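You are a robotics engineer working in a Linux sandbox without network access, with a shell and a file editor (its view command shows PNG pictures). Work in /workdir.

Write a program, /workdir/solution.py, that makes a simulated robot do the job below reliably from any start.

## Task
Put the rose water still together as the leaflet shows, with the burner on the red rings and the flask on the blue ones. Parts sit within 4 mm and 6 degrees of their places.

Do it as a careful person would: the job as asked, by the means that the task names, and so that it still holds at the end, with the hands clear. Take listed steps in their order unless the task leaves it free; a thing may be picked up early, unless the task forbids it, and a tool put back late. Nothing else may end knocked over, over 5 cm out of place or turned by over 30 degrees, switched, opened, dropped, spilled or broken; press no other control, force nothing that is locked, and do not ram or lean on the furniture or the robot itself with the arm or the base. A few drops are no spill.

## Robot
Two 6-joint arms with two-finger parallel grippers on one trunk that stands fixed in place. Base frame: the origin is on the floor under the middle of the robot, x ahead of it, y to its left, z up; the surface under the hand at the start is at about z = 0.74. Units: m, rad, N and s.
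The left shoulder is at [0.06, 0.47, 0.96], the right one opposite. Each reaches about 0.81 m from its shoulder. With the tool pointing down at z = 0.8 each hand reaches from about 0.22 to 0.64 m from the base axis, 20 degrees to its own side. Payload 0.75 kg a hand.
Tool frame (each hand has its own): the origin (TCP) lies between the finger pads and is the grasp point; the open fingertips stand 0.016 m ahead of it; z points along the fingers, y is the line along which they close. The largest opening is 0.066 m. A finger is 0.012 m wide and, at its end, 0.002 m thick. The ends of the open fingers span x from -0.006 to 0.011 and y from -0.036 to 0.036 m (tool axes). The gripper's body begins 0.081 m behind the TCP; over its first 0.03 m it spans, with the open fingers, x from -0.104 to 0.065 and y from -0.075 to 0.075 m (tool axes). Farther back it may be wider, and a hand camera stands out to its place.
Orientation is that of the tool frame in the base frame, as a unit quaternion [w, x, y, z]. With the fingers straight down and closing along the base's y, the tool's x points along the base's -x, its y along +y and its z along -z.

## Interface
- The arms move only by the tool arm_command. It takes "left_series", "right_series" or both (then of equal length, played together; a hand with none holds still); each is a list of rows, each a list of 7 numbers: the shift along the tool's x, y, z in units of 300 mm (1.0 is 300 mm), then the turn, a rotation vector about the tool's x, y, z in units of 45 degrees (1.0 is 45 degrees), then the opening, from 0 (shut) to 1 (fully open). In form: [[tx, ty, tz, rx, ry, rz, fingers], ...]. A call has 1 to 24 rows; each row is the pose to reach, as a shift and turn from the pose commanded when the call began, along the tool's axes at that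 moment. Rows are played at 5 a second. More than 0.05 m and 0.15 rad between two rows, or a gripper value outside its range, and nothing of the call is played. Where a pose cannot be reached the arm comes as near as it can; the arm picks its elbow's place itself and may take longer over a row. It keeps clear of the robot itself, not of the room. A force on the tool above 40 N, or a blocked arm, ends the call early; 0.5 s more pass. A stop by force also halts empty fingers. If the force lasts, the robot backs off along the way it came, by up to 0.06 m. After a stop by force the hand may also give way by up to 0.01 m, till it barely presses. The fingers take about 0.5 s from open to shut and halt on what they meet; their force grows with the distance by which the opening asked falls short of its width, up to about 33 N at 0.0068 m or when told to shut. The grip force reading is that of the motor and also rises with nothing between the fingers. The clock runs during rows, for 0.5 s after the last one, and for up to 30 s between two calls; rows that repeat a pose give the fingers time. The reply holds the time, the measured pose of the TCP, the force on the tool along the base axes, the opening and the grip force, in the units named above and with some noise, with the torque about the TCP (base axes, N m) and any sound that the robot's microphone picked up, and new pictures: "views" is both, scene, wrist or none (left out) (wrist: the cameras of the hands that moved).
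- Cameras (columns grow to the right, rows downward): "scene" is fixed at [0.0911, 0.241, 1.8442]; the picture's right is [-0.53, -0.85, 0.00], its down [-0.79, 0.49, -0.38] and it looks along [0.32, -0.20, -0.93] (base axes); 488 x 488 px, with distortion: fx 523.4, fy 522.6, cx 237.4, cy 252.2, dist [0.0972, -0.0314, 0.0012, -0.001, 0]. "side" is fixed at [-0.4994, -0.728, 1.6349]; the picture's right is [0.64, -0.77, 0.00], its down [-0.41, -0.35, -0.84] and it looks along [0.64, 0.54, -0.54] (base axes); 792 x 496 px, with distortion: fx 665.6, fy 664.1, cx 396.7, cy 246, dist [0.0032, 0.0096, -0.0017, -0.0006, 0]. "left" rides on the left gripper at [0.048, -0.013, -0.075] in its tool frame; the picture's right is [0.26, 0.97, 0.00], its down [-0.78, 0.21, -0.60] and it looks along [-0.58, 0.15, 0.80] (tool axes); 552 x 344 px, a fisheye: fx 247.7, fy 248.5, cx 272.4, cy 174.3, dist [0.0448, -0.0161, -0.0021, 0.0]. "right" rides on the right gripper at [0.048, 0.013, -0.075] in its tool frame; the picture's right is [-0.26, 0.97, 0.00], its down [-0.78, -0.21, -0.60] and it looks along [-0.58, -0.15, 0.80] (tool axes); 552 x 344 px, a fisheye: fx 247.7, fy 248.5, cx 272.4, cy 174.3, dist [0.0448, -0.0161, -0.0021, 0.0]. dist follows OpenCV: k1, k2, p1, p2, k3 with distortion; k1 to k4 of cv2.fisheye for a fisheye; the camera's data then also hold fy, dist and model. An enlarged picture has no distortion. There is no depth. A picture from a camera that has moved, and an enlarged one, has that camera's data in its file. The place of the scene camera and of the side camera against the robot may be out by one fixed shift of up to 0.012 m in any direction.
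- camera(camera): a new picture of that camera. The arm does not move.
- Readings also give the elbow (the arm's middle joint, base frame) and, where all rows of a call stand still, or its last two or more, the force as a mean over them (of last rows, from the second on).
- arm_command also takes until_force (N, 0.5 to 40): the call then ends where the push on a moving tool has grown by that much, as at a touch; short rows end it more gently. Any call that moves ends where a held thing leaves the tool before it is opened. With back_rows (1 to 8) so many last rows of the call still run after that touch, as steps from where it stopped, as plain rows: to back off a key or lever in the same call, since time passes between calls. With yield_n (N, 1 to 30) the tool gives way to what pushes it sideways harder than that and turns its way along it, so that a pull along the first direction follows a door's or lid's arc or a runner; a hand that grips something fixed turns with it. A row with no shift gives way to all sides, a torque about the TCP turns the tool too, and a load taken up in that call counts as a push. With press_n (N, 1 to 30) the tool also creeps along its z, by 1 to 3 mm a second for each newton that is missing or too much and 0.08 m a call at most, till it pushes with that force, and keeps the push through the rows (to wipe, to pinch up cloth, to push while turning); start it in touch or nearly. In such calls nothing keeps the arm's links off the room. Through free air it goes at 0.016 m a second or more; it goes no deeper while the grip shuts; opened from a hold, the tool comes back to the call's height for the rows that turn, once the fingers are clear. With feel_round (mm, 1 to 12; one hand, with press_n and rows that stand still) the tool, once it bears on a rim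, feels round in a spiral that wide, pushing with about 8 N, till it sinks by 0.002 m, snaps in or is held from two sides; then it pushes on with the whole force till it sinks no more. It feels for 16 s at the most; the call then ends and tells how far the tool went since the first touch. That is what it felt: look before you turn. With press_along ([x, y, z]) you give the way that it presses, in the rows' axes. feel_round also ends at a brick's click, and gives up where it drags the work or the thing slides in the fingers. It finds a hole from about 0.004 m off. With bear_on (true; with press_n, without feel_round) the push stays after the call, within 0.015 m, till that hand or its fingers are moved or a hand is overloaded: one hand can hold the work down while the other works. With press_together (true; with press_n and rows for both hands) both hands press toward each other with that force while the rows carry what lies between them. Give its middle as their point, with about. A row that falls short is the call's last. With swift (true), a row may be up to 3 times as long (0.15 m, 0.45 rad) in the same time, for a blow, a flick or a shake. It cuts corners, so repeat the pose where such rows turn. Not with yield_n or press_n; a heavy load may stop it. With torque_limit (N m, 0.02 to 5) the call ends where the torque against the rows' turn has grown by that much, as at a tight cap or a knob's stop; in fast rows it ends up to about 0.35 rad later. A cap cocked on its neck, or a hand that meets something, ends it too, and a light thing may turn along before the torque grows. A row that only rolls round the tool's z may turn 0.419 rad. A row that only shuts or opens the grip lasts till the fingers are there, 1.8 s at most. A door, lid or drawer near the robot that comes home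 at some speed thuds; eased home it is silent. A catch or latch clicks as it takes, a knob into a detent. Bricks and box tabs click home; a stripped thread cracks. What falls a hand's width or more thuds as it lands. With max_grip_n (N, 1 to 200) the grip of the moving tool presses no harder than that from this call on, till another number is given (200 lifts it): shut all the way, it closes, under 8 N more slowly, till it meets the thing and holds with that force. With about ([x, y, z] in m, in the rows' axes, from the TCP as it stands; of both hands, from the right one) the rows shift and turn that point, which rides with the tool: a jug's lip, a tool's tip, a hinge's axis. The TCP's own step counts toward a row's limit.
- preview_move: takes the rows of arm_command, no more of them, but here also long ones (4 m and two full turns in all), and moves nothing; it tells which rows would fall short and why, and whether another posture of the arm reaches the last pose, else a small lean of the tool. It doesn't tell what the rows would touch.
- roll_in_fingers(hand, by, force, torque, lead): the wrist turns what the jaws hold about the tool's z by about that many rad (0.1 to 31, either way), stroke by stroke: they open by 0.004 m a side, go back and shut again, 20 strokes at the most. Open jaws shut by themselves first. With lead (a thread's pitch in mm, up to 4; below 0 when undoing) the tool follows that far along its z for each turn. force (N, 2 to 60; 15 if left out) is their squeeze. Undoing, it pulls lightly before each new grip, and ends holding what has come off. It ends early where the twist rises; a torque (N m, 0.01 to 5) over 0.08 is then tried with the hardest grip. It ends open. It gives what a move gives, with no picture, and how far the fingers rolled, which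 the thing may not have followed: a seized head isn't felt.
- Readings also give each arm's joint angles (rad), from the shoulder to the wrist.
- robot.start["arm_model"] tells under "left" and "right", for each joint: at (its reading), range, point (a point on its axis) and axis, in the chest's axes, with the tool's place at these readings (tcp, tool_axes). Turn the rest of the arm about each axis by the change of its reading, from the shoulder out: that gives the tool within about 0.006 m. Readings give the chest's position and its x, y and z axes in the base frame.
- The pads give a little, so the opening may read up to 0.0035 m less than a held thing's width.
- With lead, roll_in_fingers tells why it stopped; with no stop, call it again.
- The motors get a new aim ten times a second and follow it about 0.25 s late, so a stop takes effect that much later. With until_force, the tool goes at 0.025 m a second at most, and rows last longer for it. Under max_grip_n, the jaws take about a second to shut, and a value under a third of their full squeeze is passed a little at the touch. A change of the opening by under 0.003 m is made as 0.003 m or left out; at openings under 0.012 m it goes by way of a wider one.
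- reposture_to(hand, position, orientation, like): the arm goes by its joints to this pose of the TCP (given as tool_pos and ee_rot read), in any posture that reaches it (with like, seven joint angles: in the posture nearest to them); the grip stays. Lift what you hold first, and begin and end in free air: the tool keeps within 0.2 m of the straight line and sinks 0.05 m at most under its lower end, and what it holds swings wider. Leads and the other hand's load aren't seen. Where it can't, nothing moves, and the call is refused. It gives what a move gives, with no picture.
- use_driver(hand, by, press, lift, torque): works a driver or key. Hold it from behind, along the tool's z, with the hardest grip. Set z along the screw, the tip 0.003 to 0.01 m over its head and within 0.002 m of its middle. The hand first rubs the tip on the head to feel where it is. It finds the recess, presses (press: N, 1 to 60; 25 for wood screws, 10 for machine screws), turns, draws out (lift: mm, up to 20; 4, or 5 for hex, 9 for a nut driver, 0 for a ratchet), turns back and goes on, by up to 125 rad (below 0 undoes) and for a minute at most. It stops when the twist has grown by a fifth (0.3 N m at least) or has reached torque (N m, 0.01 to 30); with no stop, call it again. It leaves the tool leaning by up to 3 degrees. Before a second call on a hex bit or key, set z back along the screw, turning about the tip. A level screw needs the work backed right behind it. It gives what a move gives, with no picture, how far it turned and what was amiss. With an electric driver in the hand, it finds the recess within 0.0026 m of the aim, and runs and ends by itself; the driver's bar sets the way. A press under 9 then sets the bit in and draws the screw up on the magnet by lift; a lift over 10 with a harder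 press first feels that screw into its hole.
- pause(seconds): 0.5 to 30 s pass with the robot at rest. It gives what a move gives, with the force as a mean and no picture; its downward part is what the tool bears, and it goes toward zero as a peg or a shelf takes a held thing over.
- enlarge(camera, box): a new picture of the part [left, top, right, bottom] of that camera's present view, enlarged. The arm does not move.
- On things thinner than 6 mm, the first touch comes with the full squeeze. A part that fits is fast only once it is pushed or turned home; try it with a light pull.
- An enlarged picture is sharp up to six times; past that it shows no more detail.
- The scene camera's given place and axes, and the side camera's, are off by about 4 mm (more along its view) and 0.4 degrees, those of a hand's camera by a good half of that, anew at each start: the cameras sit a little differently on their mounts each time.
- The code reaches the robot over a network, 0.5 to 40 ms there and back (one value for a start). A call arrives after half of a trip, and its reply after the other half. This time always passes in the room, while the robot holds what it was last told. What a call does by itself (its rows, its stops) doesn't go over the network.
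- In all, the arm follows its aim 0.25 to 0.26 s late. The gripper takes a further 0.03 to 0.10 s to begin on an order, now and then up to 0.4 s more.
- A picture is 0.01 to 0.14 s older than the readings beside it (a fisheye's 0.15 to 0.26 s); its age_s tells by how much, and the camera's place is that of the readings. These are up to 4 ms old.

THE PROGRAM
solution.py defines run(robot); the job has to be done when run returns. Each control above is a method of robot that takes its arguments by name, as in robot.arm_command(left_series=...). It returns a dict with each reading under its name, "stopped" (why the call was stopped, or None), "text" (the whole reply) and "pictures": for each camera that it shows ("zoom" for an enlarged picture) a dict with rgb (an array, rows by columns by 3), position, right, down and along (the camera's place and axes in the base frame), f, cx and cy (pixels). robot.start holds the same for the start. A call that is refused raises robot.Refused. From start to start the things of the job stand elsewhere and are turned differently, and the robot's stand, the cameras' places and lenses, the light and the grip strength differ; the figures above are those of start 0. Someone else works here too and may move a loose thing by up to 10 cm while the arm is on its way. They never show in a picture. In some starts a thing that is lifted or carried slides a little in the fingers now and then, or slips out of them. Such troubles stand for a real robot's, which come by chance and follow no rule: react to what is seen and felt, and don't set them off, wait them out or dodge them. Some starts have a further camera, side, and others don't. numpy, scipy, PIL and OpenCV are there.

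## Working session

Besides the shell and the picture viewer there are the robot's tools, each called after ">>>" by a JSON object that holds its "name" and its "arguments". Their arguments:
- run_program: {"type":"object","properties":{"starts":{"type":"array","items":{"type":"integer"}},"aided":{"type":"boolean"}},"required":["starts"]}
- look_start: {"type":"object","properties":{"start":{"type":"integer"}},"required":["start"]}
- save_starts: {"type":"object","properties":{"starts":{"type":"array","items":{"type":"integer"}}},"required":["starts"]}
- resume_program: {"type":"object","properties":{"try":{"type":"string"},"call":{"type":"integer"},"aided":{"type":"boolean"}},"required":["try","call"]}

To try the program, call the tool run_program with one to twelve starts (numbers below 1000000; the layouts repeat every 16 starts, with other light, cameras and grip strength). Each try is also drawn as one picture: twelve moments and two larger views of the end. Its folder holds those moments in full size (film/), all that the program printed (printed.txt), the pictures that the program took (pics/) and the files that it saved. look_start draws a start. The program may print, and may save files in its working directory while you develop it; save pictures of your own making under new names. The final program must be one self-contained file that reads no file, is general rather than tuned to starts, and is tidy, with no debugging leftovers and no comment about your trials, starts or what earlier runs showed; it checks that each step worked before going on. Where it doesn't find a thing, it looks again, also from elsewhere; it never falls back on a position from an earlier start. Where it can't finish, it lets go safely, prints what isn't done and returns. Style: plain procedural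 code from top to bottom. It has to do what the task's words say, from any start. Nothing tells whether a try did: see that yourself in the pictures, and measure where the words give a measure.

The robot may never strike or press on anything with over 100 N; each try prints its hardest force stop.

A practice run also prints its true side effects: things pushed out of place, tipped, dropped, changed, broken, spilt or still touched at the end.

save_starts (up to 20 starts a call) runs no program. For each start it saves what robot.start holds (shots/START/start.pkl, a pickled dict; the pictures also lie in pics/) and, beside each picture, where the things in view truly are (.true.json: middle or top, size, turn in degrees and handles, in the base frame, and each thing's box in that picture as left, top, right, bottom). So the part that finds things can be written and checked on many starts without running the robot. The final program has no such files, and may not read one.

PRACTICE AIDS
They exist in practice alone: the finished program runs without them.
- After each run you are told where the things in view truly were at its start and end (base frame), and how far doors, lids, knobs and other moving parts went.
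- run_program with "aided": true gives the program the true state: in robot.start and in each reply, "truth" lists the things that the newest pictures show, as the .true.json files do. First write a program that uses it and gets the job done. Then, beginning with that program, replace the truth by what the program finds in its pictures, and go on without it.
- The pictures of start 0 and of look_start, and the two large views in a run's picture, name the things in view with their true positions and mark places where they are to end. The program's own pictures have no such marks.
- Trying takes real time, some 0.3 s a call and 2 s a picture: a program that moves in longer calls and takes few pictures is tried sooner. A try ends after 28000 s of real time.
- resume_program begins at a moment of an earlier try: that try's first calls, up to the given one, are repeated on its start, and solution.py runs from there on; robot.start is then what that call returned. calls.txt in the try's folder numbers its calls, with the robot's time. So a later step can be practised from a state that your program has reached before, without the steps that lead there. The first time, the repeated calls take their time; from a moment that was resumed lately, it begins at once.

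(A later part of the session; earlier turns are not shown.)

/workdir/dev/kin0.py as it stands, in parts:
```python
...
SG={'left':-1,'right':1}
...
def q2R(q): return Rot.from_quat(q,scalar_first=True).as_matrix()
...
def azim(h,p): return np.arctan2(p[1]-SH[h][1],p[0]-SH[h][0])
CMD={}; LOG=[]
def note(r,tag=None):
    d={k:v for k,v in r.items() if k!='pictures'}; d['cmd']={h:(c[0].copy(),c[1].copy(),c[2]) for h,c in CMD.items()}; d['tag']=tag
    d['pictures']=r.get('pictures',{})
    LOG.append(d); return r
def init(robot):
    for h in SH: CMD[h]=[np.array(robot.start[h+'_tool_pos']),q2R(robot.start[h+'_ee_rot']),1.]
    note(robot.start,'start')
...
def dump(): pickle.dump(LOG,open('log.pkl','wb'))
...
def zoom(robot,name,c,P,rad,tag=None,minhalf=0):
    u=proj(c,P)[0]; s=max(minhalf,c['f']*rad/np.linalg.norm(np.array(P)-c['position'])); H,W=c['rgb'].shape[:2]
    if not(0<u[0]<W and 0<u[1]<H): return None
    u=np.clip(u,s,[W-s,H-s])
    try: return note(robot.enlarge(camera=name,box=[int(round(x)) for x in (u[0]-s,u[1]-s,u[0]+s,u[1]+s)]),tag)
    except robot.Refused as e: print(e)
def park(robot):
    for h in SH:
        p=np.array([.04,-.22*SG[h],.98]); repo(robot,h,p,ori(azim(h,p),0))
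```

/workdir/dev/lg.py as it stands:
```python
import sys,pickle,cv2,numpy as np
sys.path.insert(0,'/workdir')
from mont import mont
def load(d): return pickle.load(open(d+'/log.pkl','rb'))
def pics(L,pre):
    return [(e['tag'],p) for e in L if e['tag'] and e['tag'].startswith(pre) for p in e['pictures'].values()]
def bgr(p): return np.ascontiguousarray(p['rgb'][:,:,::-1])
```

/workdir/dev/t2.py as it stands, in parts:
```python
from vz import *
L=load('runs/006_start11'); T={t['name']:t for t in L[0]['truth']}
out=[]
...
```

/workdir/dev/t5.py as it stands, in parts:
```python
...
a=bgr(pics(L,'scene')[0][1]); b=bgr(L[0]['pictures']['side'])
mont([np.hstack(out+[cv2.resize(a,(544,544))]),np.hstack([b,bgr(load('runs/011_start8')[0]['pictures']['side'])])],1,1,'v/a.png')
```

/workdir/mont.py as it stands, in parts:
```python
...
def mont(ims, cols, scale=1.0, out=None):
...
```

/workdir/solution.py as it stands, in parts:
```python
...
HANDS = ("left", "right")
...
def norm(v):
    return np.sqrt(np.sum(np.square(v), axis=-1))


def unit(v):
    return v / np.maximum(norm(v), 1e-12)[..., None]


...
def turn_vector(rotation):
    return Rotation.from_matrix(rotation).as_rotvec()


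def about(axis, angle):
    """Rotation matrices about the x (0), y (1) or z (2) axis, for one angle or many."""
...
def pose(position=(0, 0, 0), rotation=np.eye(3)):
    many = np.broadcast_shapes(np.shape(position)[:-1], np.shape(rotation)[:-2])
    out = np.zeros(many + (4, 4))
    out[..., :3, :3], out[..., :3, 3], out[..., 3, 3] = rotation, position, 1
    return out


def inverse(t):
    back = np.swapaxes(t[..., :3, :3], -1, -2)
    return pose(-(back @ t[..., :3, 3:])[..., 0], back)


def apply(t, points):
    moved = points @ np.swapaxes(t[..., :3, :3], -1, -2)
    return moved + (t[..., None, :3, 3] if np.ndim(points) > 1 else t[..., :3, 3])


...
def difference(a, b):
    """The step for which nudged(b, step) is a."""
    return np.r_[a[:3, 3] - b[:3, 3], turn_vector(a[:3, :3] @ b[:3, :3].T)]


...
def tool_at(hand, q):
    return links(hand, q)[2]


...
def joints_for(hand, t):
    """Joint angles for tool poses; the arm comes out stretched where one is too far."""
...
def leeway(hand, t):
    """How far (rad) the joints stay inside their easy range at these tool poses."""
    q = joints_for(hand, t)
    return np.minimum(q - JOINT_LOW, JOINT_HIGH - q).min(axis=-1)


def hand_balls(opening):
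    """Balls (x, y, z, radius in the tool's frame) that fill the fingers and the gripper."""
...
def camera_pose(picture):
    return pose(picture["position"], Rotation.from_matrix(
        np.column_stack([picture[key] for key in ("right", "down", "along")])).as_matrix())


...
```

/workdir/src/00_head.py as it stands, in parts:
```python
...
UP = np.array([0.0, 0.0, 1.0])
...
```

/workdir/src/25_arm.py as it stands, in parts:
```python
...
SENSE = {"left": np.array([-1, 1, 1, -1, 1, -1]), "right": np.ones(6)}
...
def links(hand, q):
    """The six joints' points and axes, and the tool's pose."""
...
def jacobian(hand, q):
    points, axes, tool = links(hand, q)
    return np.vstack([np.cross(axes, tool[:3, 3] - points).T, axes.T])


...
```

```bash
cd /workdir && ls runs/003_start1/pics runs/011_start11 runs/010_start13 shots/0 shots/0/pics; cat mont.py; cat shots/0/pics/*scene*.true.json | head -c 3500
```

```text
runs/003_start1/pics:
000_left.json
000_left.png
000_right.json
000_right.png
000_scene.json
000_scene.png
000_side.json
000_side.png
001_zoom.json
001_zoom.png
002_zoom.json
002_zoom.png
003_zoom.json
003_zoom.png
004_zoom.json
004_zoom.png
005_zoom.json
005_zoom.png
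006_zoom.json
006_zoom.png
007_zoom.json
007_zoom.png

runs/010_start13:
calls.txt
film
film.png
log.pkl
pics
printed.txt
solution.py

runs/011_start11:
calls.txt
film
film.png
log.pkl
pics
printed.txt
solution.py

shots/0:
pics
start.pkl

shots/0/pics:
000_left.json
000_left.png
000_left.true.json
000_right.json
000_right.png
000_right.true.json
000_scene.json
000_scene.png
000_scene.true.json
000_side.json
000_side.png
000_side.true.json
import sys, cv2, numpy as np
def mont(ims, cols, scale=1.0, out=None):
    ims=[cv2.imread(i) if isinstance(i,str) else i for i in ims]
    ims=[cv2.resize(i,None,fx=scale,fy=scale,interpolation=cv2.INTER_CUBIC if scale>1 else cv2.INTER_AREA) if scale!=1 else i for i in ims]
    h=max(i.shape[0] for i in ims); w=max(i.shape[1] for i in ims)
    rows=(len(ims)+cols-1)//cols
    M=np.zeros((rows*h,cols*w,3),np.uint8)
    for k,i in enumerate(ims):
        r,c=divmod(k,cols); M[r*h:r*h+i.shape[0],c*w:c*w+i.shape[1]]=i
    if out: cv2.imwrite(out,M)
    return M
if __name__=='__main__':
    mont(sys.argv[4:],int(sys.argv[2]),float(sys.argv[3]),sys.argv[1])
{"time_s": 0.0, "things": [{"name": "still base", "centre": [0.508, 0.036, 0.751], "size": [0.256, 0.124, 0.022], "yaw": -95.0, "tilt": 0, "foot_top_z": [0.74, 0.762], "box": [157, 202, 282, 274]}, {"name": "spirit burner", "centre": [0.321, 0.233, 0.767], "size": [0.048, 0.048, 0.034], "yaw": -4.0, "tilt": 0, "foot_top_z": [0.75, 0.784], "box": [174, 349, 195, 374]}, {"name": "wick holder", "centre": [0.47, 0.335, 0.765], "size": [0.02, 0.02, 0.031], "yaw": -95.0, "tilt": 0, "foot_top_z": [0.75, 0.781], "box": [101, 322, 111, 332]}, {"name": "stove ring", "centre": [0.313, 0.414, 0.783], "size": [0.082, 0.082, 0.066], "yaw": -113.0, "tilt": 0, "foot_top_z": [0.75, 0.816], "box": [74, 389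, 121, 438]}, {"name": "copper boiler", "centre": [0.513, 0.41, 0.782], "size": [0.098, 0.098, 0.064], "yaw": -90.0, "tilt": 0, "foot_top_z": [0.75, 0.814], "box": [37, 303, 88, 351]}, {"name": "brass column", "centre": [0.413, 0.333, 0.776], "size": [0.055, 0.055, 0.053], "yaw": -90.0, "tilt": 0, "foot_top_z": [0.75, 0.803], "box": [100, 331, 133, 363]}, {"name": "petal basket", "centre": [0.428, 0.243, 0.777], "size": [0.049, 0.049, 0.054], "yaw": -90.0, "tilt": 0, "foot_top_z": [0.75, 0.804], "box": [142, 307, 161, 330]}, {"name": "onion dome", "centre": [0.571, 0.293, 0.779], "size": [0.058, 0.058, 0.058], "yaw": -173.0, "tilt": 0, "foot_top_z": [0.75, 0.808], "box": [88, 264, 117, 291]}, {"name": "blue flask", "centre": [0.443, -0.179, 0.775], "size": [0.04, 0.04, 0.05], "yaw": 60.0, "tilt": 0, "foot_top_z": [0.75, 0.8], "box": [309, 210, 324, 231]}, {"name": "small funnel", "centre": [0.362, -0.099, 0.757], "size": [0.037, 0.037, 0.034], "yaw": -170.0, "tilt": 0, "foot_top_z": [0.74, 0.774], "box": [297, 257, 315, 274]}, {"name": "tripod", "centre": [0.575, -0.382, 0.792], "size": [0.084, 0.085, 0.09], "yaw": 119.0, "tilt": 11, "foot_top_z": [0.738, 0.847], "box": [334, 106, 379, 148]}, {"name": "cooling bucket", "centre": [0.307, -0.023, 0.775], "size": [0.073, 0.073, 0.07], "yaw": -171.0, "tilt": 0, "foot_top_z": [0.74, 0.81], "box": [274, 281, 311, 323]}, {"name": "cooling coil", "centre": [0.402, -0.351, 0.801], "size": [0.062, 0.062, 0.102], "yaw": -171.0, "tilt": 0, "foot_top_z": [0.75, 0.852], "box": [374, 194, 402, 208]}, {"name": "swan neck pipe", "centre": [0.55, -0.219, 0.797], "size": [0.149, 0.015, 0.089], "yaw": -90.0, "tilt": 0, "foot_top_z": [0.753, 0.842], "box": [278, 154, 331, 186]}, {"name": "thermometer", "centre": [0.289, -0.384, 0.763], "size":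 [0.03, 0.03, 0.028], "yaw": 165.0, "tilt": 0, "foot_top_z": [0.749, 0.777], "box": [423, 222, 438, 237]}, {"name": "cooler board", "centre": [0.438, -0.262, 0.771], "size": [0.28, 0.3, 0.062], "yaw": -90.0, "tilt": 0, "foot_top_z": [0.74, 0.802], "box": [260, 135, 428, 292]}]}
```

View /workdir/start0/pics/000_side.png

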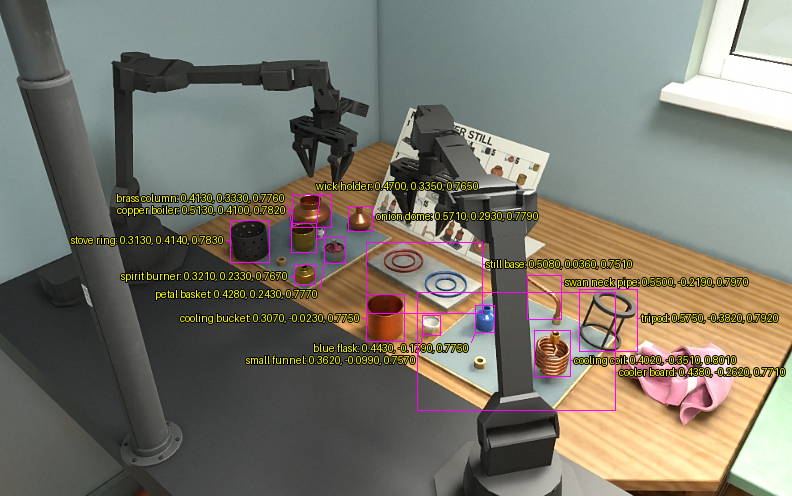

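```bash
cd /workdir && python3 mont.py v/a.png 2 0.9 runs/003_start1/pics/00[1-4]_zoom.png && python3 -c "
import cv2
for i in range(1,8): print(cv2.imread('/workdir/runs/003_start1/pics/00%d_zoom.png'%i).shape)"
```

```text
(488, 488, 3)
(488, 488, 3)
(488, 488, 3)
(488, 488, 3)
(488, 488, 3)
(488, 488, 3)
(488, 488, 3)
```

View /workdir/v/a.png

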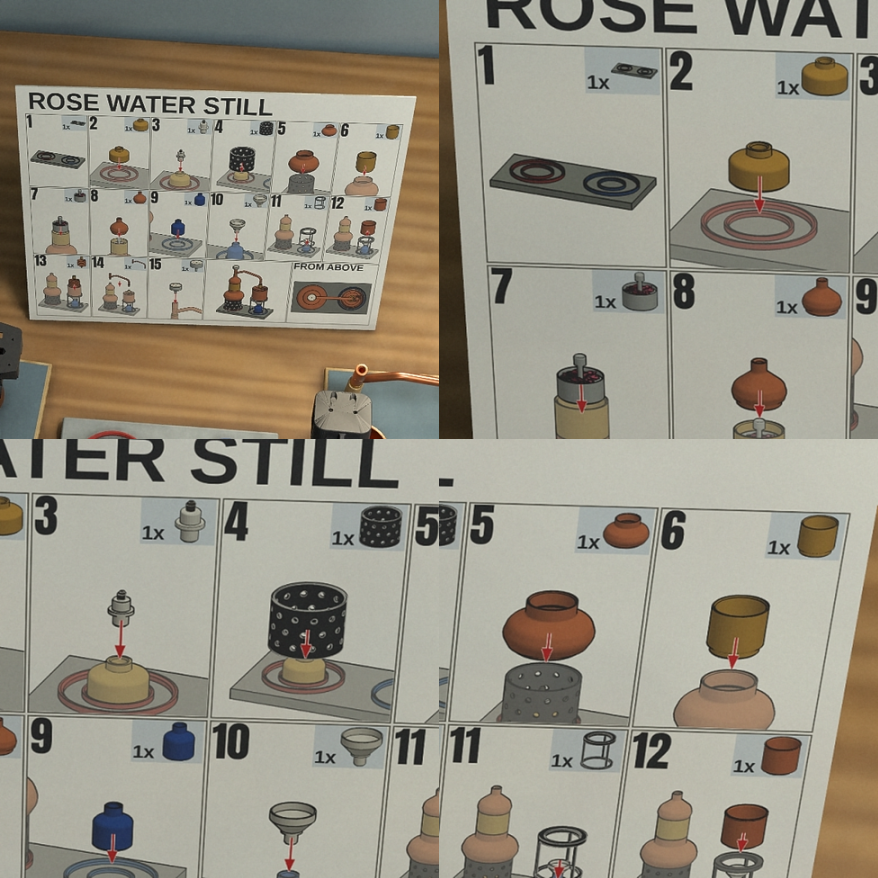

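```bash
cd /workdir && python3 mont.py v/a.png 3 1.0 runs/003_start1/pics/00[5-7]_zoom.png
```

```text
(no output)
```

View /workdir/v/a.png

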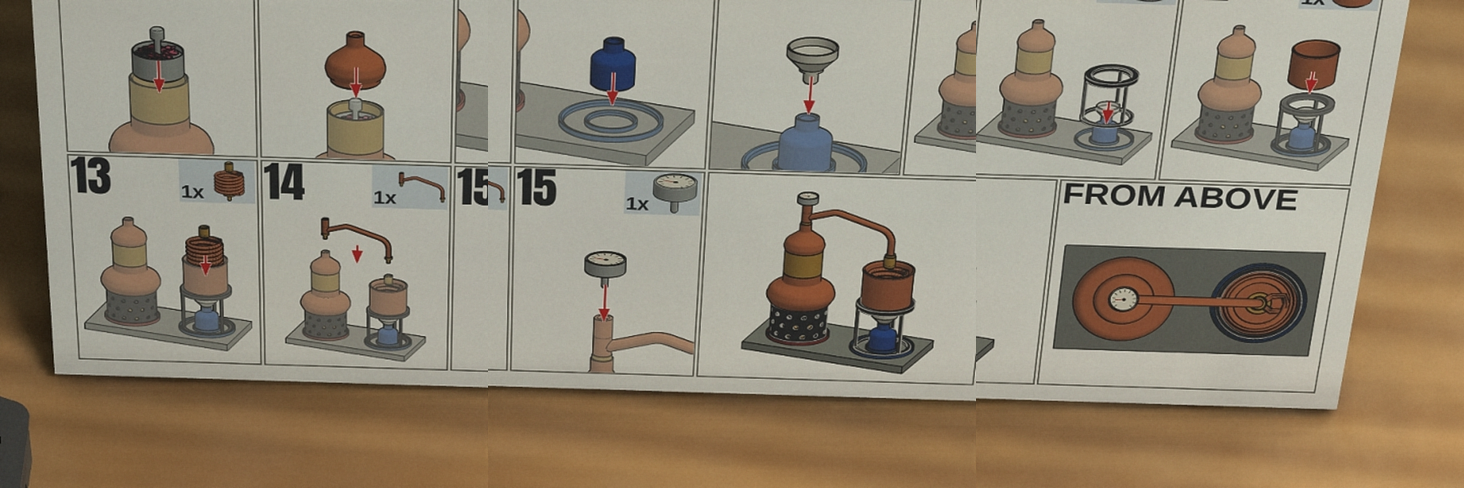

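```bash
cd /workdir && df -h . | tail -1 && du -sh runs && cat > dev/t6.py <<'E'
from vz import *
for d in ('006_start11','010_start13','011_start11','011_start3','011_start8'):
    L=load('runs/'+d); print(d,[ (t.replace(':zoom:',':')[0]+':'+t.split(':')[-1],int(p['f'])) for t,p in pics(L,'') if 'zoom' in t])
L=load('runs/011_start11')
mont([bgr(p) for t,p in pics(L,'') if ':zoom:' in t][:15],5,.56,'v/a.png')
E
python3 dev/t6.py
```

```text
/dev/vda        252G  2.0G   80G   3% /
430M	runs
006_start11 []
010_start13 [('l:zoom1', 355), ('l:zoom0.6', 355), ('l:zoom0.3', 355), ('l:zoom0', 355), ('r:zoom1', 355), ('r:zoom0.6', 355), ('r:zoom0.3', 355), ('r:zoom0', 355)]
011_start11 [('l:burner', 1181), ('l:wick', 1447), ('l:stove', 674), ('l:boiler', 666), ('l:column', 982), ('l:basket', 980), ('l:dome', 1000), ('r:flask', 1135), ('r:funnel', 1415), ('r:tripod', 884), ('r:bucket', 715), ('r:coil', 689), ('r:pipe', 470)]
011_start3 [('l:burner', 1232), ('l:wick', 1445), ('l:stove', 684), ('l:boiler', 666), ('l:column', 1173), ('l:basket', 892), ('l:dome', 1018), ('r:base', 309), ('r:flask', 1024), ('r:funnel', 1384), ('r:tripod', 682), ('r:bucket', 781), ('r:coil', 613), ('r:pipe', 409)]
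011_start8 [('l:burner', 1139), ('l:wick', 1443), ('l:stove', 693), ('l:boiler', 713), ('l:column', 974), ('l:basket', 1095), ('l:dome', 1109), ('r:flask', 1181), ('r:funnel', 1416), ('r:tripod', 616), ('r:bucket', 873), ('r:coil', 602), ('r:pipe', 484), ('r:thermometer', 1378)]
```

View /workdir/v/a.png

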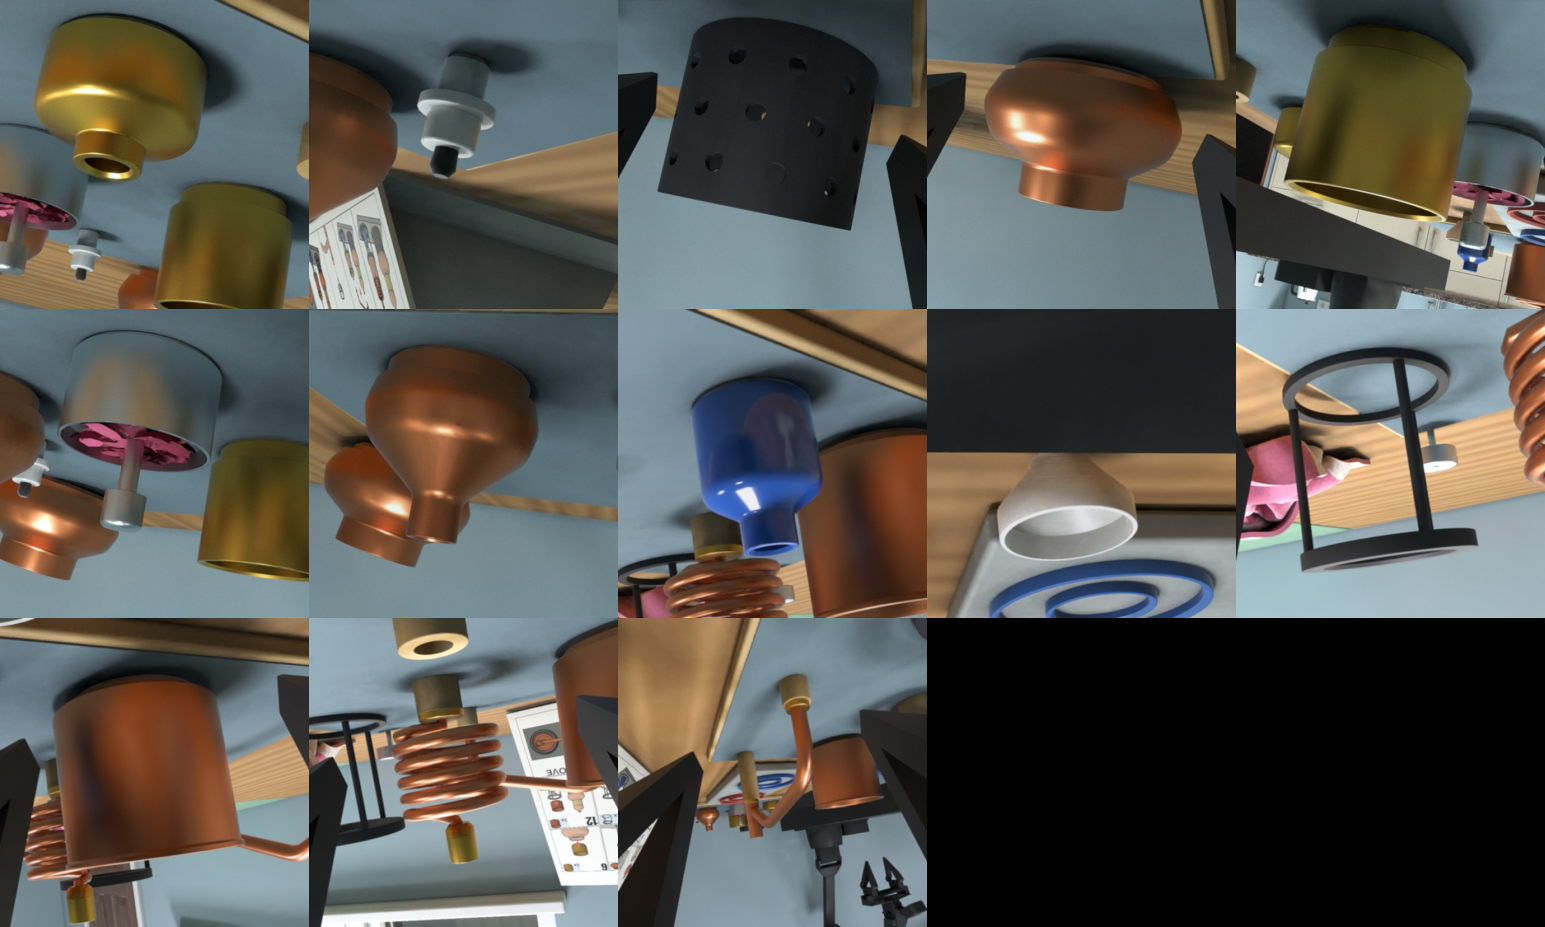

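```bash
cd /workdir && cat > dev/e6.py <<'E'
NM={'still base':'base','spirit burner':'burner','wick holder':'wick','stove ring':'stove','copper boiler':'boiler','brass column':'column','petal basket':'basket','onion dome':'dome','blue flask':'flask','small funnel':'funnel','tripod':'tripod','cooling bucket':'bucket','cooling coil':'coil','swan neck pipe':'pipe','thermometer':'thermometer'}
def jmove(robot,h,q1,tag,hold=1,**kw):
    t0=pose(CMD[h][0],CMD[h][1]); q0=joints_for(h,t0); n=1
    while True:
        T=tool_at(h,np.linspace(q0,q1,n+1)); D=np.array([difference(a,b) for a,b in zip(T[1:],T)])
        if norm(D[:,:3]).max()<.04 and norm(D[:,3:]).max()<.14: break
        n+=1
    if n+hold>24:
        jmove(robot,h,(q0+q1)/2,'via',0); return jmove(robot,h,q1,tag,hold,**kw)
    rows=[[*(m[:3,3]/.3),*(turn_vector(m[:3,:3])/(np.pi/4)),1.] for m in inverse(t0)@T[1:]]; rows+=rows[-1:]*hold
    r=robot.arm_command(**{h+'_series':np.array(rows).tolist()},**kw); CMD[h][:2]=T[-1,:3,3],T[-1,:3,:3]
    if r['stopped']: print(tag,r['stopped'])
    return note(r,tag)
def run(robot):
    init(robot); park(robot); rng=np.random.default_rng(int(robot.start['left_tool_pos'][0]*1e4))
    r=note(robot.camera(camera='scene'),'scene'); sc=r['pictures']['scene']
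    T={NM[t['name']]:t for t in robot.start['truth']+r['truth'] if 'board' not in t['name']}
    for x in (.34,.6):
        for y in (-.42,-.14,.14,.42): zoom(robot,'scene',sc,[x,y,.76],.2,'tile')
    for n,t in T.items(): zoom(robot,'scene',sc,t['centre'],max(t['size'])*.55+.02,'scene:'+n,38)
    for h in HANDS:
        c=robot.start['pictures'][h]; mount=inverse(pose(robot.start[h+'_tool_pos'],q2R(robot.start[h+'_ee_rot'])))@camera_pose(c)
        mine=[n for n in T if (T[n]['centre'][1]-.1)*SG[h]<0 and n!='base']
        for n in mine*2+['base']*8:
            P=np.array(T[n]['centre']); N=3000
            az=azim(h,P)+rng.uniform(-1.3,1.3,N); tilt=rng.uniform(0,.7,N); R=about(2,az)@about(1,np.pi-tilt)@about(2,rng.uniform(-1,1,N)*(2 if n!='base' else .6))
            look=R@unit(-mount[:3,3]+[-.02,0,0]); d=rng.uniform(.17,.33,N)
            tp=pose(P-look*d[:,None]-R@mount[:3,3],R); B=hand_balls(.066); pts=apply(tp,B[:,:3])
            ok=(leeway(h,tp)>.07)&((pts[...,2]-B[:,3]).min(1)>(.885 if h=='left' else .91))&(pts[...,1].max(1)<.55)&~((pts[...,0]>T['pipe']['centre'][0])&(abs(pts[...,1]-.05)<.3)).any(1)
            if not ok.any(): continue
            q=joints_for(h,tp[np.argmax(ok)]); dq=rng.choice([-1,1],6)*np.array([.015,.04,.025,.015,.015,.02])
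            jmove(robot,h,q-[0,.1,0,0,0,0],'far')
            jmove(robot,h,q-dq,'pre')
            r=jmove(robot,h,q+dq,h+':raw:'+n,2,views='wrist'); zoom(robot,h,r['pictures'][h],P,max(T[n]['size'])*.6+.03,h+':zoom:'+n,46)
            r=jmove(robot,h,q-dq,h+':raw:'+n,2,views='wrist'); zoom(robot,h,r['pictures'][h],P,max(T[n]['size'])*.6+.03,h+':zoom:'+n,46)
            jmove(robot,h,q-[0,.15,0,0,0,0],'far')
        park(robot)
    dump()
E
cat src/*.py dev/kin0.py dev/e6.py > solution.py
```

```text
(no output)
```

>>> {"name": "run_program", "arguments": {"starts": [11,8,7], "aided": true}}

```text
start 11: the program ran to its end; ended at 287 s after 284 calls; force stops 0; side effects: none; picture: runs/012_start11/film.png
truly, at the start (base frame, m): still base middle [0.454, 0.044, 0.751], turned -93.0 degrees; spirit burner middle [0.333, 0.268, 0.767], turned -89.0 degrees; wick holder middle [0.53, 0.332, 0.765], turned -64.0 degrees; stove ring middle [0.343, 0.459, 0.783], turned -58.0 degrees; copper boiler middle [0.601, 0.438, 0.778], turned 10.0 degrees; brass column middle [0.411, 0.357, 0.776], turned -89.0 degrees; petal basket middle [0.428, 0.268, 0.777], turned -89.0 degrees; onion dome middle [0.509, 0.271, 0.779], turned 1.0 degrees; blue flask middle [0.326, -0.16, 0.775], turned 85.0 degrees; small funnel middle [0.335, -0.066, 0.757], turned -6.0 degrees; tripod middle [0.46, -0.378, 0.795], turned 164.0 degrees; cooling bucket middle [0.411, -0.17, 0.785], turned -88.0 degrees; cooling coil middle [0.403, -0.27, 0.803], turned -88.0 degrees; swan neck pipe middle [0.519, -0.216, 0.797], turned -88.0 degrees; thermometer middle [0.552, -0.373, 0.764], turned -80.0 degrees; boiler board middle [0.436, 0.363, 0.752], turned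 -89.0 degrees
truly, at the end (base frame, m): still base middle [0.454, 0.044, 0.751], turned -93.0 degrees; spirit burner middle [0.333, 0.268, 0.767], turned -89.0 degrees; wick holder middle [0.53, 0.332, 0.765], turned -64.0 degrees; stove ring middle [0.343, 0.459, 0.783], turned -58.0 degrees; copper boiler middle [0.601, 0.438, 0.778], turned 10.0 degrees; brass column middle [0.411, 0.357, 0.776], turned -89.0 degrees; petal basket middle [0.428, 0.268, 0.777], turned -89.0 degrees; onion dome middle [0.509, 0.271, 0.779], turned 1.0 degrees; blue flask middle [0.326, -0.16, 0.775], turned 85.0 degrees; small funnel middle [0.335, -0.066, 0.757], turned -6.0 degrees; tripod middle [0.46, -0.378, 0.795], turned 164.0 degrees; cooling bucket middle [0.411, -0.17, 0.785], turned -88.0 degrees; cooling coil middle [0.403, -0.27, 0.803], turned -88.0 degrees; swan neck pipe middle [0.519, -0.216, 0.797], turned -88.0 degrees; thermometer middle [0.552, -0.373, 0.764], turned -80.0 degrees; cooler board middle [0.408, -0.262, 0.771], turned -88.0 degrees

start 8: the program ran to its end; ended at 276 s after 284 calls; force stops 0; side effects: none; picture: runs/012_start8/film.png
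truly, at the start (base frame, m): still base middle [0.478, 0.051, 0.751], turned -90.0 degrees; spirit burner middle [0.312, 0.237, 0.767], turned 18.0 degrees; wick holder middle [0.437, 0.445, 0.765], turned -115.0 degrees; stove ring middle [0.36, 0.493, 0.78], turned 106.0 degrees; copper boiler middle [0.579, 0.424, 0.782], turned 64.0 degrees; brass column middle [0.385, 0.349, 0.776], turned 100.0 degrees; petal basket middle [0.422, 0.245, 0.777], turned -91.0 degrees; onion dome middle [0.502, 0.295, 0.779], turned -56.0 degrees; blue flask middle [0.384, -0.133, 0.775], turned -22.0 degrees; small funnel middle [0.314, -0.104, 0.757], turned -177.0 degrees; tripod middle [0.328, -0.252, 0.795], turned 57.0 degrees; cooling bucket middle [0.48, -0.17, 0.785], turned -81.0 degrees; cooling coil middle [0.483, -0.351, 0.801], turned 61.0 degrees; swan neck pipe middle [0.55, -0.219, 0.797], turned -90.0 degrees; thermometer middle [0.298, -0.353, 0.764], turned 58.0 degrees; boiler board middle [0.433, 0.34, 0.752], turned -91.0 degrees
truly, at the end (base frame, m): still base middle [0.478, 0.051, 0.751], turned -90.0 degrees; spirit burner middle [0.312, 0.237, 0.767], turned 18.0 degrees; wick holder middle [0.437, 0.445, 0.765], turned -115.0 degrees; stove ring middle [0.36, 0.493, 0.78], turned 106.0 degrees; copper boiler middle [0.579, 0.424, 0.782], turned 64.0 degrees; brass column middle [0.385, 0.349, 0.776], turned 100.0 degrees; petal basket middle [0.422, 0.245, 0.777], turned -91.0 degrees; onion dome middle [0.502, 0.295, 0.779], turned -56.0 degrees; blue flask middle [0.384, -0.133, 0.775], turned -22.0 degrees; small funnel middle [0.314, -0.104, 0.757], turned -177.0 degrees; tripod middle [0.328, -0.252, 0.795], turned 57.0 degrees;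 cooling bucket middle [0.48, -0.17, 0.785], turned -81.0 degrees; cooling coil middle [0.483, -0.351, 0.801], turned 61.0 degrees; swan neck pipe middle [0.55, -0.219, 0.797], turned -90.0 degrees; thermometer middle [0.298, -0.353, 0.764], turned 58.0 degrees; cooler board middle [0.438, -0.262, 0.771], turned -90.0 degrees
far stopped in row 2 (left hand): the arm was blocked (upper arm on something outside); the commanded pose is now the measured one

start 7: the program ran to its end; ended at 272 s after 283 calls; force stops 2, the hardest at 40 N; side effects: none; picture: runs/012_start7/film.png
truly, at the start (base frame, m): still base middle [0.487, 0.091, 0.751], turned -69.0 degrees; spirit burner middle [0.471, 0.47, 0.767], turned -104.0 degrees; wick holder middle [0.305, 0.433, 0.765], turned 121.0 degrees; stove ring middle [0.352, 0.536, 0.781], turned 124.0 degrees; copper boiler middle [0.581, 0.468, 0.782], turned 79.0 degrees; brass column middle [0.397, 0.388, 0.776], turned -30.0 degrees; petal basket middle [0.428, 0.293, 0.777], turned -90.0 degrees; onion dome middle [0.508, 0.332, 0.779], turned 35.0 degrees; blue flask middle [0.366, -0.116, 0.775], turned -36.0 degrees; small funnel middle [0.288, 0.014, 0.757], turned -150.0 degrees; tripod middle [0.541, -0.33, 0.795], turned 91.0 degrees; cooling bucket middle [0.443, -0.12, 0.785], turned -90.0 degrees; cooling coil middle [0.367, -0.345, 0.801], turned -19.0 degrees; swan neck pipe middle [0.55, -0.169, 0.797], turned -90.0 degrees; thermometer middle [0.502, -0.208, 0.764], turned -39.0 degrees; boiler board middle [0.438, 0.388, 0.752], turned -90.0 degrees
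truly, at the end (base frame, m): still base middle [0.487, 0.091, 0.751], turned -69.0 degrees; spirit burner middle [0.471, 0.47, 0.767], turned -104.0 degrees; wick holder middle [0.305, 0.433, 0.765], turned 121.0 degrees; stove ring middle [0.352, 0.536, 0.781], turned 124.0 degrees; copper boiler middle [0.581, 0.468, 0.782], turned 79.0 degrees; brass column middle [0.397, 0.388, 0.776], turned -30.0 degrees; petal basket middle [0.428, 0.293, 0.777], turned -90.0 degrees; onion dome middle [0.508, 0.332, 0.779], turned 35.0 degrees; blue flask middle [0.366, -0.116, 0.775], turned -36.0 degrees; small funnel middle [0.288, 0.014, 0.757], turned -150.0 degrees; tripod middle [0.541, -0.33, 0.795], turned 91.0 degrees; cooling bucket middle [0.443, -0.12, 0.785], turned -90.0 degrees; cooling coil middle [0.367, -0.345, 0.801], turned -19.0 degrees; swan neck pipe middle [0.55, -0.169, 0.797], turned -90.0 degrees; thermometer middle [0.502, -0.208, 0.764], turned -39.0 degrees
far stopped in row 12 (left hand): the force on the tool passed its limit at 40 N (the readings are from after the stop); the commanded pose is now the measured one
pre stopped in row 1 (left hand): the arm was blocked; the commanded pose is now the measured one
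far stopped in row 3 (left hand): the force on the tool passed its limit at 40 N (the readings are from after the stop); the commanded pose is now the measured one
-65 is not a number from 0 to 344
-30 is not a number from 0 to 344
-10 is not a number from 0 to 344
-43 is not a number from 0 to 344
-43 is not a number from 0 to 344
```

```bash
cd /workdir && cat > dev/t7.py <<'E'
from vz import *
def qof(e,h): return np.array(e[h+'_joint angles'])[[0,1,3,4,5,6]]*SENSE[h]
def rd(e,h): return pose(e[h+'_tool_pos'],Rotation.from_quat(e[h+'_ee_rot'],scalar_first=True).as_matrix())
if __name__=='__main__':
  L=load('runs/012_start7'); M=[e for e in L if 'left_tool_pos' in e]
  for i,e in enumerate(M):
    if e['stopped']:
        for x in M[i-1:i+1]: print(i,x['tag'],qof(x,'left'),joints_for('left',pose(*x['cmd']['left'][:2])),x['left_elbow'],x['left_force'])
        print(e['text'][:900]); break
  L=load('runs/012_start11'); M=[e for e in L if 'left_tool_pos' in e]
  for h in HANDS:
    D=np.array([np.r_[difference(rd(e,h),tool_at(h,qof(e,h))),e[h+'_elbow']-links(h,qof(e,h))[0][2]] for e in M])*1e3
    print(h,D.mean(0),D.std(0))
  print([e['right_tool_pos'] for e in M[5:11]],[e['right_joint angles'] for e in M[5:9]],[e['chest position'] for e in M[5:9]])
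  e=[e for e in M if e['pictures']][3]; print({k:v for k,v in e['pictures']['left'].items() if k!='rgb'})
E
python3 dev/t7.py
```

```text
8 far [-0.46 -0.05  1.94  0.03  1.04 -1.58] [-0.46 -0.08  1.92  0.03  1.04 -1.58] [0.1002, 0.45, 1.263] [1.7, -0.1, -6.2]
8 far [-0.76 -1.    2.69  0.13  1.4  -0.67] [-0.82 -1.19  2.8   0.14  1.43 -0.54] [-0.1, 0.6231, 1.1709] [30.0, -8.7, 7.0]
time: 16.3
left_tool_pos: [0.1418, 0.4277, 0.9381]
left_ee_rot: [0.065, 0.057, 0.996, 0.03]
left_force: [30.0, -8.7, 7.0]
left_wrist_torque: [0.57, 0.2, -0.1]
left_gripper_width: 0.0655
left_grip_force: 0.0
left_joint angles: [0.763, -1.005, 0.0, 2.695, -0.131, 1.396, 0.668]
left_elbow: [-0.1, 0.6231, 1.1709]
left hand out of reach, approached as far as the arm can: row 11 (row 11: the arm would meet the robot's body; short by 0.03 m and 0.14 rad)
right_tool_pos: [0.0407, -0.2203, 0.9745]
right_ee_rot: [0.01, 0.732, -0.681, 0.011]
right_force: [0.0, -3.0, -1.9]
right_wrist_torque: [0.21, -0.1, 0.01]
right_gripper_width: 0.0659
right_grip_force: 0.0
right_joint angles: [1.648, -0.293, 0.0, 2.169, 0.0, 1.295, 0.002]
right_elbow: [0.0619, -0.5, 1.2642]
left joints allow a turn about the tool's z of: [0.698, 0.0]
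the left upper arm leant on something, up to 48 N
chest position: [0.0004, -0.0
left [-0.07 -0.09 -0.09 -0.56  0.31  0.88 -0.13  0.13 -0.16] [0.27 0.29 0.31 1.3  1.24 0.89 0.35 0.32 0.31]
right [-0.12 -0.08  0.01  0.07  0.17 -0.54 -0.16  0.14 -0.29] [0.21 0.17 0.19 0.81 1.02 0.78 0.25 0.25 0.28]
[[0.0401, -0.2191, 0.9753], [0.0401, -0.2191, 0.9753], [0.0401, -0.2191, 0.9753], [0.0401, -0.2191, 0.9753], [0.0401, -0.2191, 0.9753], [0.0401, -0.2191, 0.9753]] [[1.649, -0.295, 0.0, 2.169, 0.0, 1.29, 0.003], [1.649, -0.295, 0.0, 2.169, 0.0, 1.29, 0.003], [1.649, -0.295, 0.0, 2.169, 0.0, 1.29, 0.003], [1.649, -0.295, 0.0, 2.169, 0.0, 1.29, 0.003]] [[-0.0001, 0.0, 0.96], [-0.0001, 0.0, 0.96], [-0.0001, 0.0, 0.96], [-0.0001, 0.0, 0.96]]
{'position': array([0.69, 0.48, 0.98]), 'right': array([ 0.58, -0.8 ,  0.18]), 'down': array([-0.7 , -0.38,  0.6 ]), 'along': array([-0.41, -0.47, -0.78]), 'f': 247.7, 'cx': 272.4, 'cy': 174.3, 'fy': 248.5, 'dist': array([ 0.04, -0.02, -0.  ,  0.  ]), 'model': 'fisheye', 'age_s': 0.241}
```

View /workdir/runs/012_start7/pics/000_side.png

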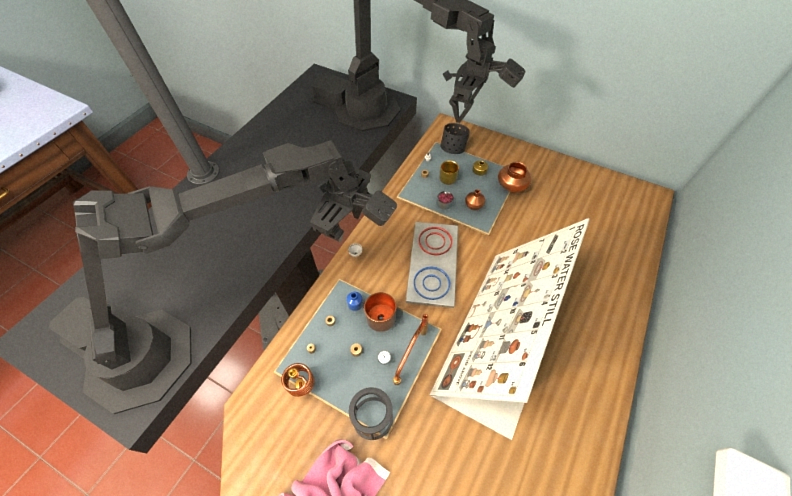

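```bash
cd /workdir && cat > dev/t8.py <<'E'
from t7 import *
def fine(e,h):
    q=qof(e,h); J=jacobian(h,q); W=np.array([10,10,10,1,1,1.])
    A=np.vstack([J*W[:,None],np.eye(6)*3]); b=np.r_[difference(rd(e,h),tool_at(h,q))*W,np.zeros(6)]
    return q+np.linalg.lstsq(A,b,rcond=None)[0]
def feats(h,q):
    P,A,T=links(h,q); pts=np.array([P[2],P[3],T[:3,3],P[3]+.1*T[:3,0]])
    return np.array([[np.cross(p-P[j],-UP)@A[j] for p in pts] for j in range(6)])
if __name__=='__main__':
  for s in (11,8,7):
    L=load('runs/012_start%d'%s); M=[e for e in L if 'left_tool_pos' in e and e['tag'] and 'zoom' not in e['tag'] and 'scene' not in e['tag'] and e['tag']!='tile']
    for h in HANDS:
        if s==7 and h=='left': continue
        R=[e for e in M if e['tag'].startswith(h+':raw')]; C=[];H=[];F=[]
        for a,b in zip(R[::2],R[1::2]):
            ca,cb=[joints_for(h,pose(*e['cmd'][h][:2])) for e in (a,b)]; ea,eb=fine(a,h)-ca,fine(b,h)-cb
            C.append((ea+eb)/2); H.append((eb-ea)/2*np.sign(ca-cb)); F.append(feats(h,(fine(a,h)+fine(b,h))/2))
        C,H,F=np.array(C)*1e3,np.array(H)*1e3,np.array(F); print(s,h,len(C))
        for j in range(6):
            cols={0:[],1:[0,1,2],2:[1,2],3:[2,3],4:[2,3],5:[3]}[j]; X=np.c_[np.ones(len(C)),F[:,j,cols]]
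            o=[]
            for Y in (C,H):
                k=np.linalg.lstsq(X,Y[:,j],rcond=None)[0]; o.append('%s res %.2f rng %.1f..%.1f'%(k.round(1),(Y[:,j]-X@k).std(),Y[:,j].min(),Y[:,j].max()))
            print('  ',j,'C',o[0],'| H',o[1])
E
python3 dev/t8.py
```

```text
11 left 22
   0 C [0.9] res 2.83 rng -6.0..6.7 | H [2.8] res 0.90 rng 1.2..4.4
   1 C [  7.9  11.1  56.9 -30. ] res 3.59 rng 5.0..27.7 | H [ 16.3  43.8  10.9 -18.6] res 1.67 rng 10.3..26.3
   2 C [-40.3 125.6  44.1] res 5.60 rng -0.9..27.9 | H [ 23.  -48.4 -13. ] res 2.69 rng -2.9..11.1
   3 C [  0.7  49.9 -20.3] res 1.71 rng -3.8..5.9 | H [ 2.7 22.4 -7.1] res 1.80 rng -0.8..5.5
   4 C [ -0.7 -33.7 -15.2] res 3.50 rng -10.8..5.2 | H [ 2.4 55.1 -1.6] res 1.70 rng -1.8..6.1
   5 C [  3.1 -96.2] res 3.32 rng -5.5..10.3 | H [ 3.2 -9.4] res 1.70 rng -1.0..6.5
11 right 14
   0 C [0.3] res 2.53 rng -3.8..6.5 | H [1.8] res 0.90 rng -0.6..2.9
   1 C [ -42.6 -158.   167.    32.3] res 2.14 rng 8.7..31.3 | H [ -25.4 -128.5  138.7    2.3] res 2.29 rng 10.3..25.0
   2 C [  31.3 -154.6   61.6] res 2.60 rng 0.2..10.8 | H [ 14.8 -59.6  29.6] res 3.13 rng -0.4..14.5
   3 C [ -0.1  36.3 -12.1] res 1.64 rng -4.9..2.8 | H [2.1 2.9 7.2] res 1.31 rng 0.0..4.9
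   4 C [  0.1  -1.1 -16.7] res 2.36 rng -5.3..5.5 | H [  3.7 -20.7   5.3] res 1.49 rng 0.7..6.2
   5 C [ 1.2 76.8] res 3.28 rng -6.1..6.5 | H [3.6 4.8] res 1.81 rng 1.0..6.5
8 left 22
   0 C [-10.8] res 10.51 rng -35.4..6.2 | H [3.2] res 1.60 rng -0.9..5.9
   1 C [ 251.7  956.1 -335.1 -482.6] res 18.24 rng 1.0..77.5 | H [ 17.   47.3 -13.1  -2.8] res 1.64 rng 9.2..21.1
   2 C [  37.5  192.9 -253.9] res 9.68 rng 4.5..42.6 | H [ 28.9 -87.3   5.3] res 2.83 rng -3.9..12.7
   3 C [  19.6 -514.2  -69.7] res 17.65 rng -3.6..53.6 | H [ 2.6 18.   2.6] res 2.25 rng -1.7..7.8
   4 C [ -9.9 231.2  13.4] res 8.22 rng -23.5..7.1 | H [  5.2 -38.6  11.6] res 2.41 rng 0.8..12.7
   5 C [-12.1 199.4] res 14.61 rng -39.3..8.2 | H [  2.5 -12.2] res 2.93 rng -3.0..7.5
8 right 14
   0 C [2.] res 4.57 rng -3.9..13.9 | H [2.9] res 1.79 rng 0.3..6.6
   1 C [ -66.9 -256.8  314.   -22.3] res 3.59 rng 6.6..34.0 | H [14.1 37.6 -5.   2.5] res 1.97 rng 8.4..24.6
   2 C [  53.1 -197.9   29.4] res 6.59 rng -6.1..19.1 | H [ 14.4 -57.4  29.1] res 2.64 rng 1.8..11.9
   3 C [ -0.7  53.7 -11.8] res 3.77 rng -11.5..5.1 | H [ 2.7 -8.3 -8. ] res 2.12 rng -0.5..8.8
   4 C [ 0.7 15.4 21.7] res 4.67 rng -8.8..8.6 | H [ 2.  37.1 11.6] res 2.34 rng -1.8..6.1
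   5 C [   2.  -129.2] res 5.92 rng -2.7..18.7 | H [ 2.9 -4.3] res 3.14 rng -0.9..8.7
7 right 14
   0 C [-0.6] res 1.84 rng -4.1..2.4 | H [3.] res 2.05 rng 1.0..9.3
   1 C [ 33.6 136.9 -76.8   2.4] res 2.99 rng 10.0..29.1 | H [ 20.   39.1 -15.4   0.8] res 1.57 rng 14.5..22.9
   2 C [-12.4  86.2 -19.1] res 5.13 rng -1.7..19.7 | H [-23.5  65.9  36.7] res 2.59 rng 1.6..12.8
   3 C [  0.   41.2 -10.1] res 1.81 rng -3.9..3.1 | H [ 1.7 -9.4  2.7] res 2.02 rng -2.4..6.1
   4 C [ 0.8 35.6 18.5] res 3.50 rng -7.5..6.4 | H [  2.7  -1.7 -21.4] res 2.40 rng -1.4..7.8
   5 C [ -1.8 -76.9] res 3.28 rng -6.3..5.2 | H [  2.9 102.1] res 2.79 rng -4.6..6.0
```

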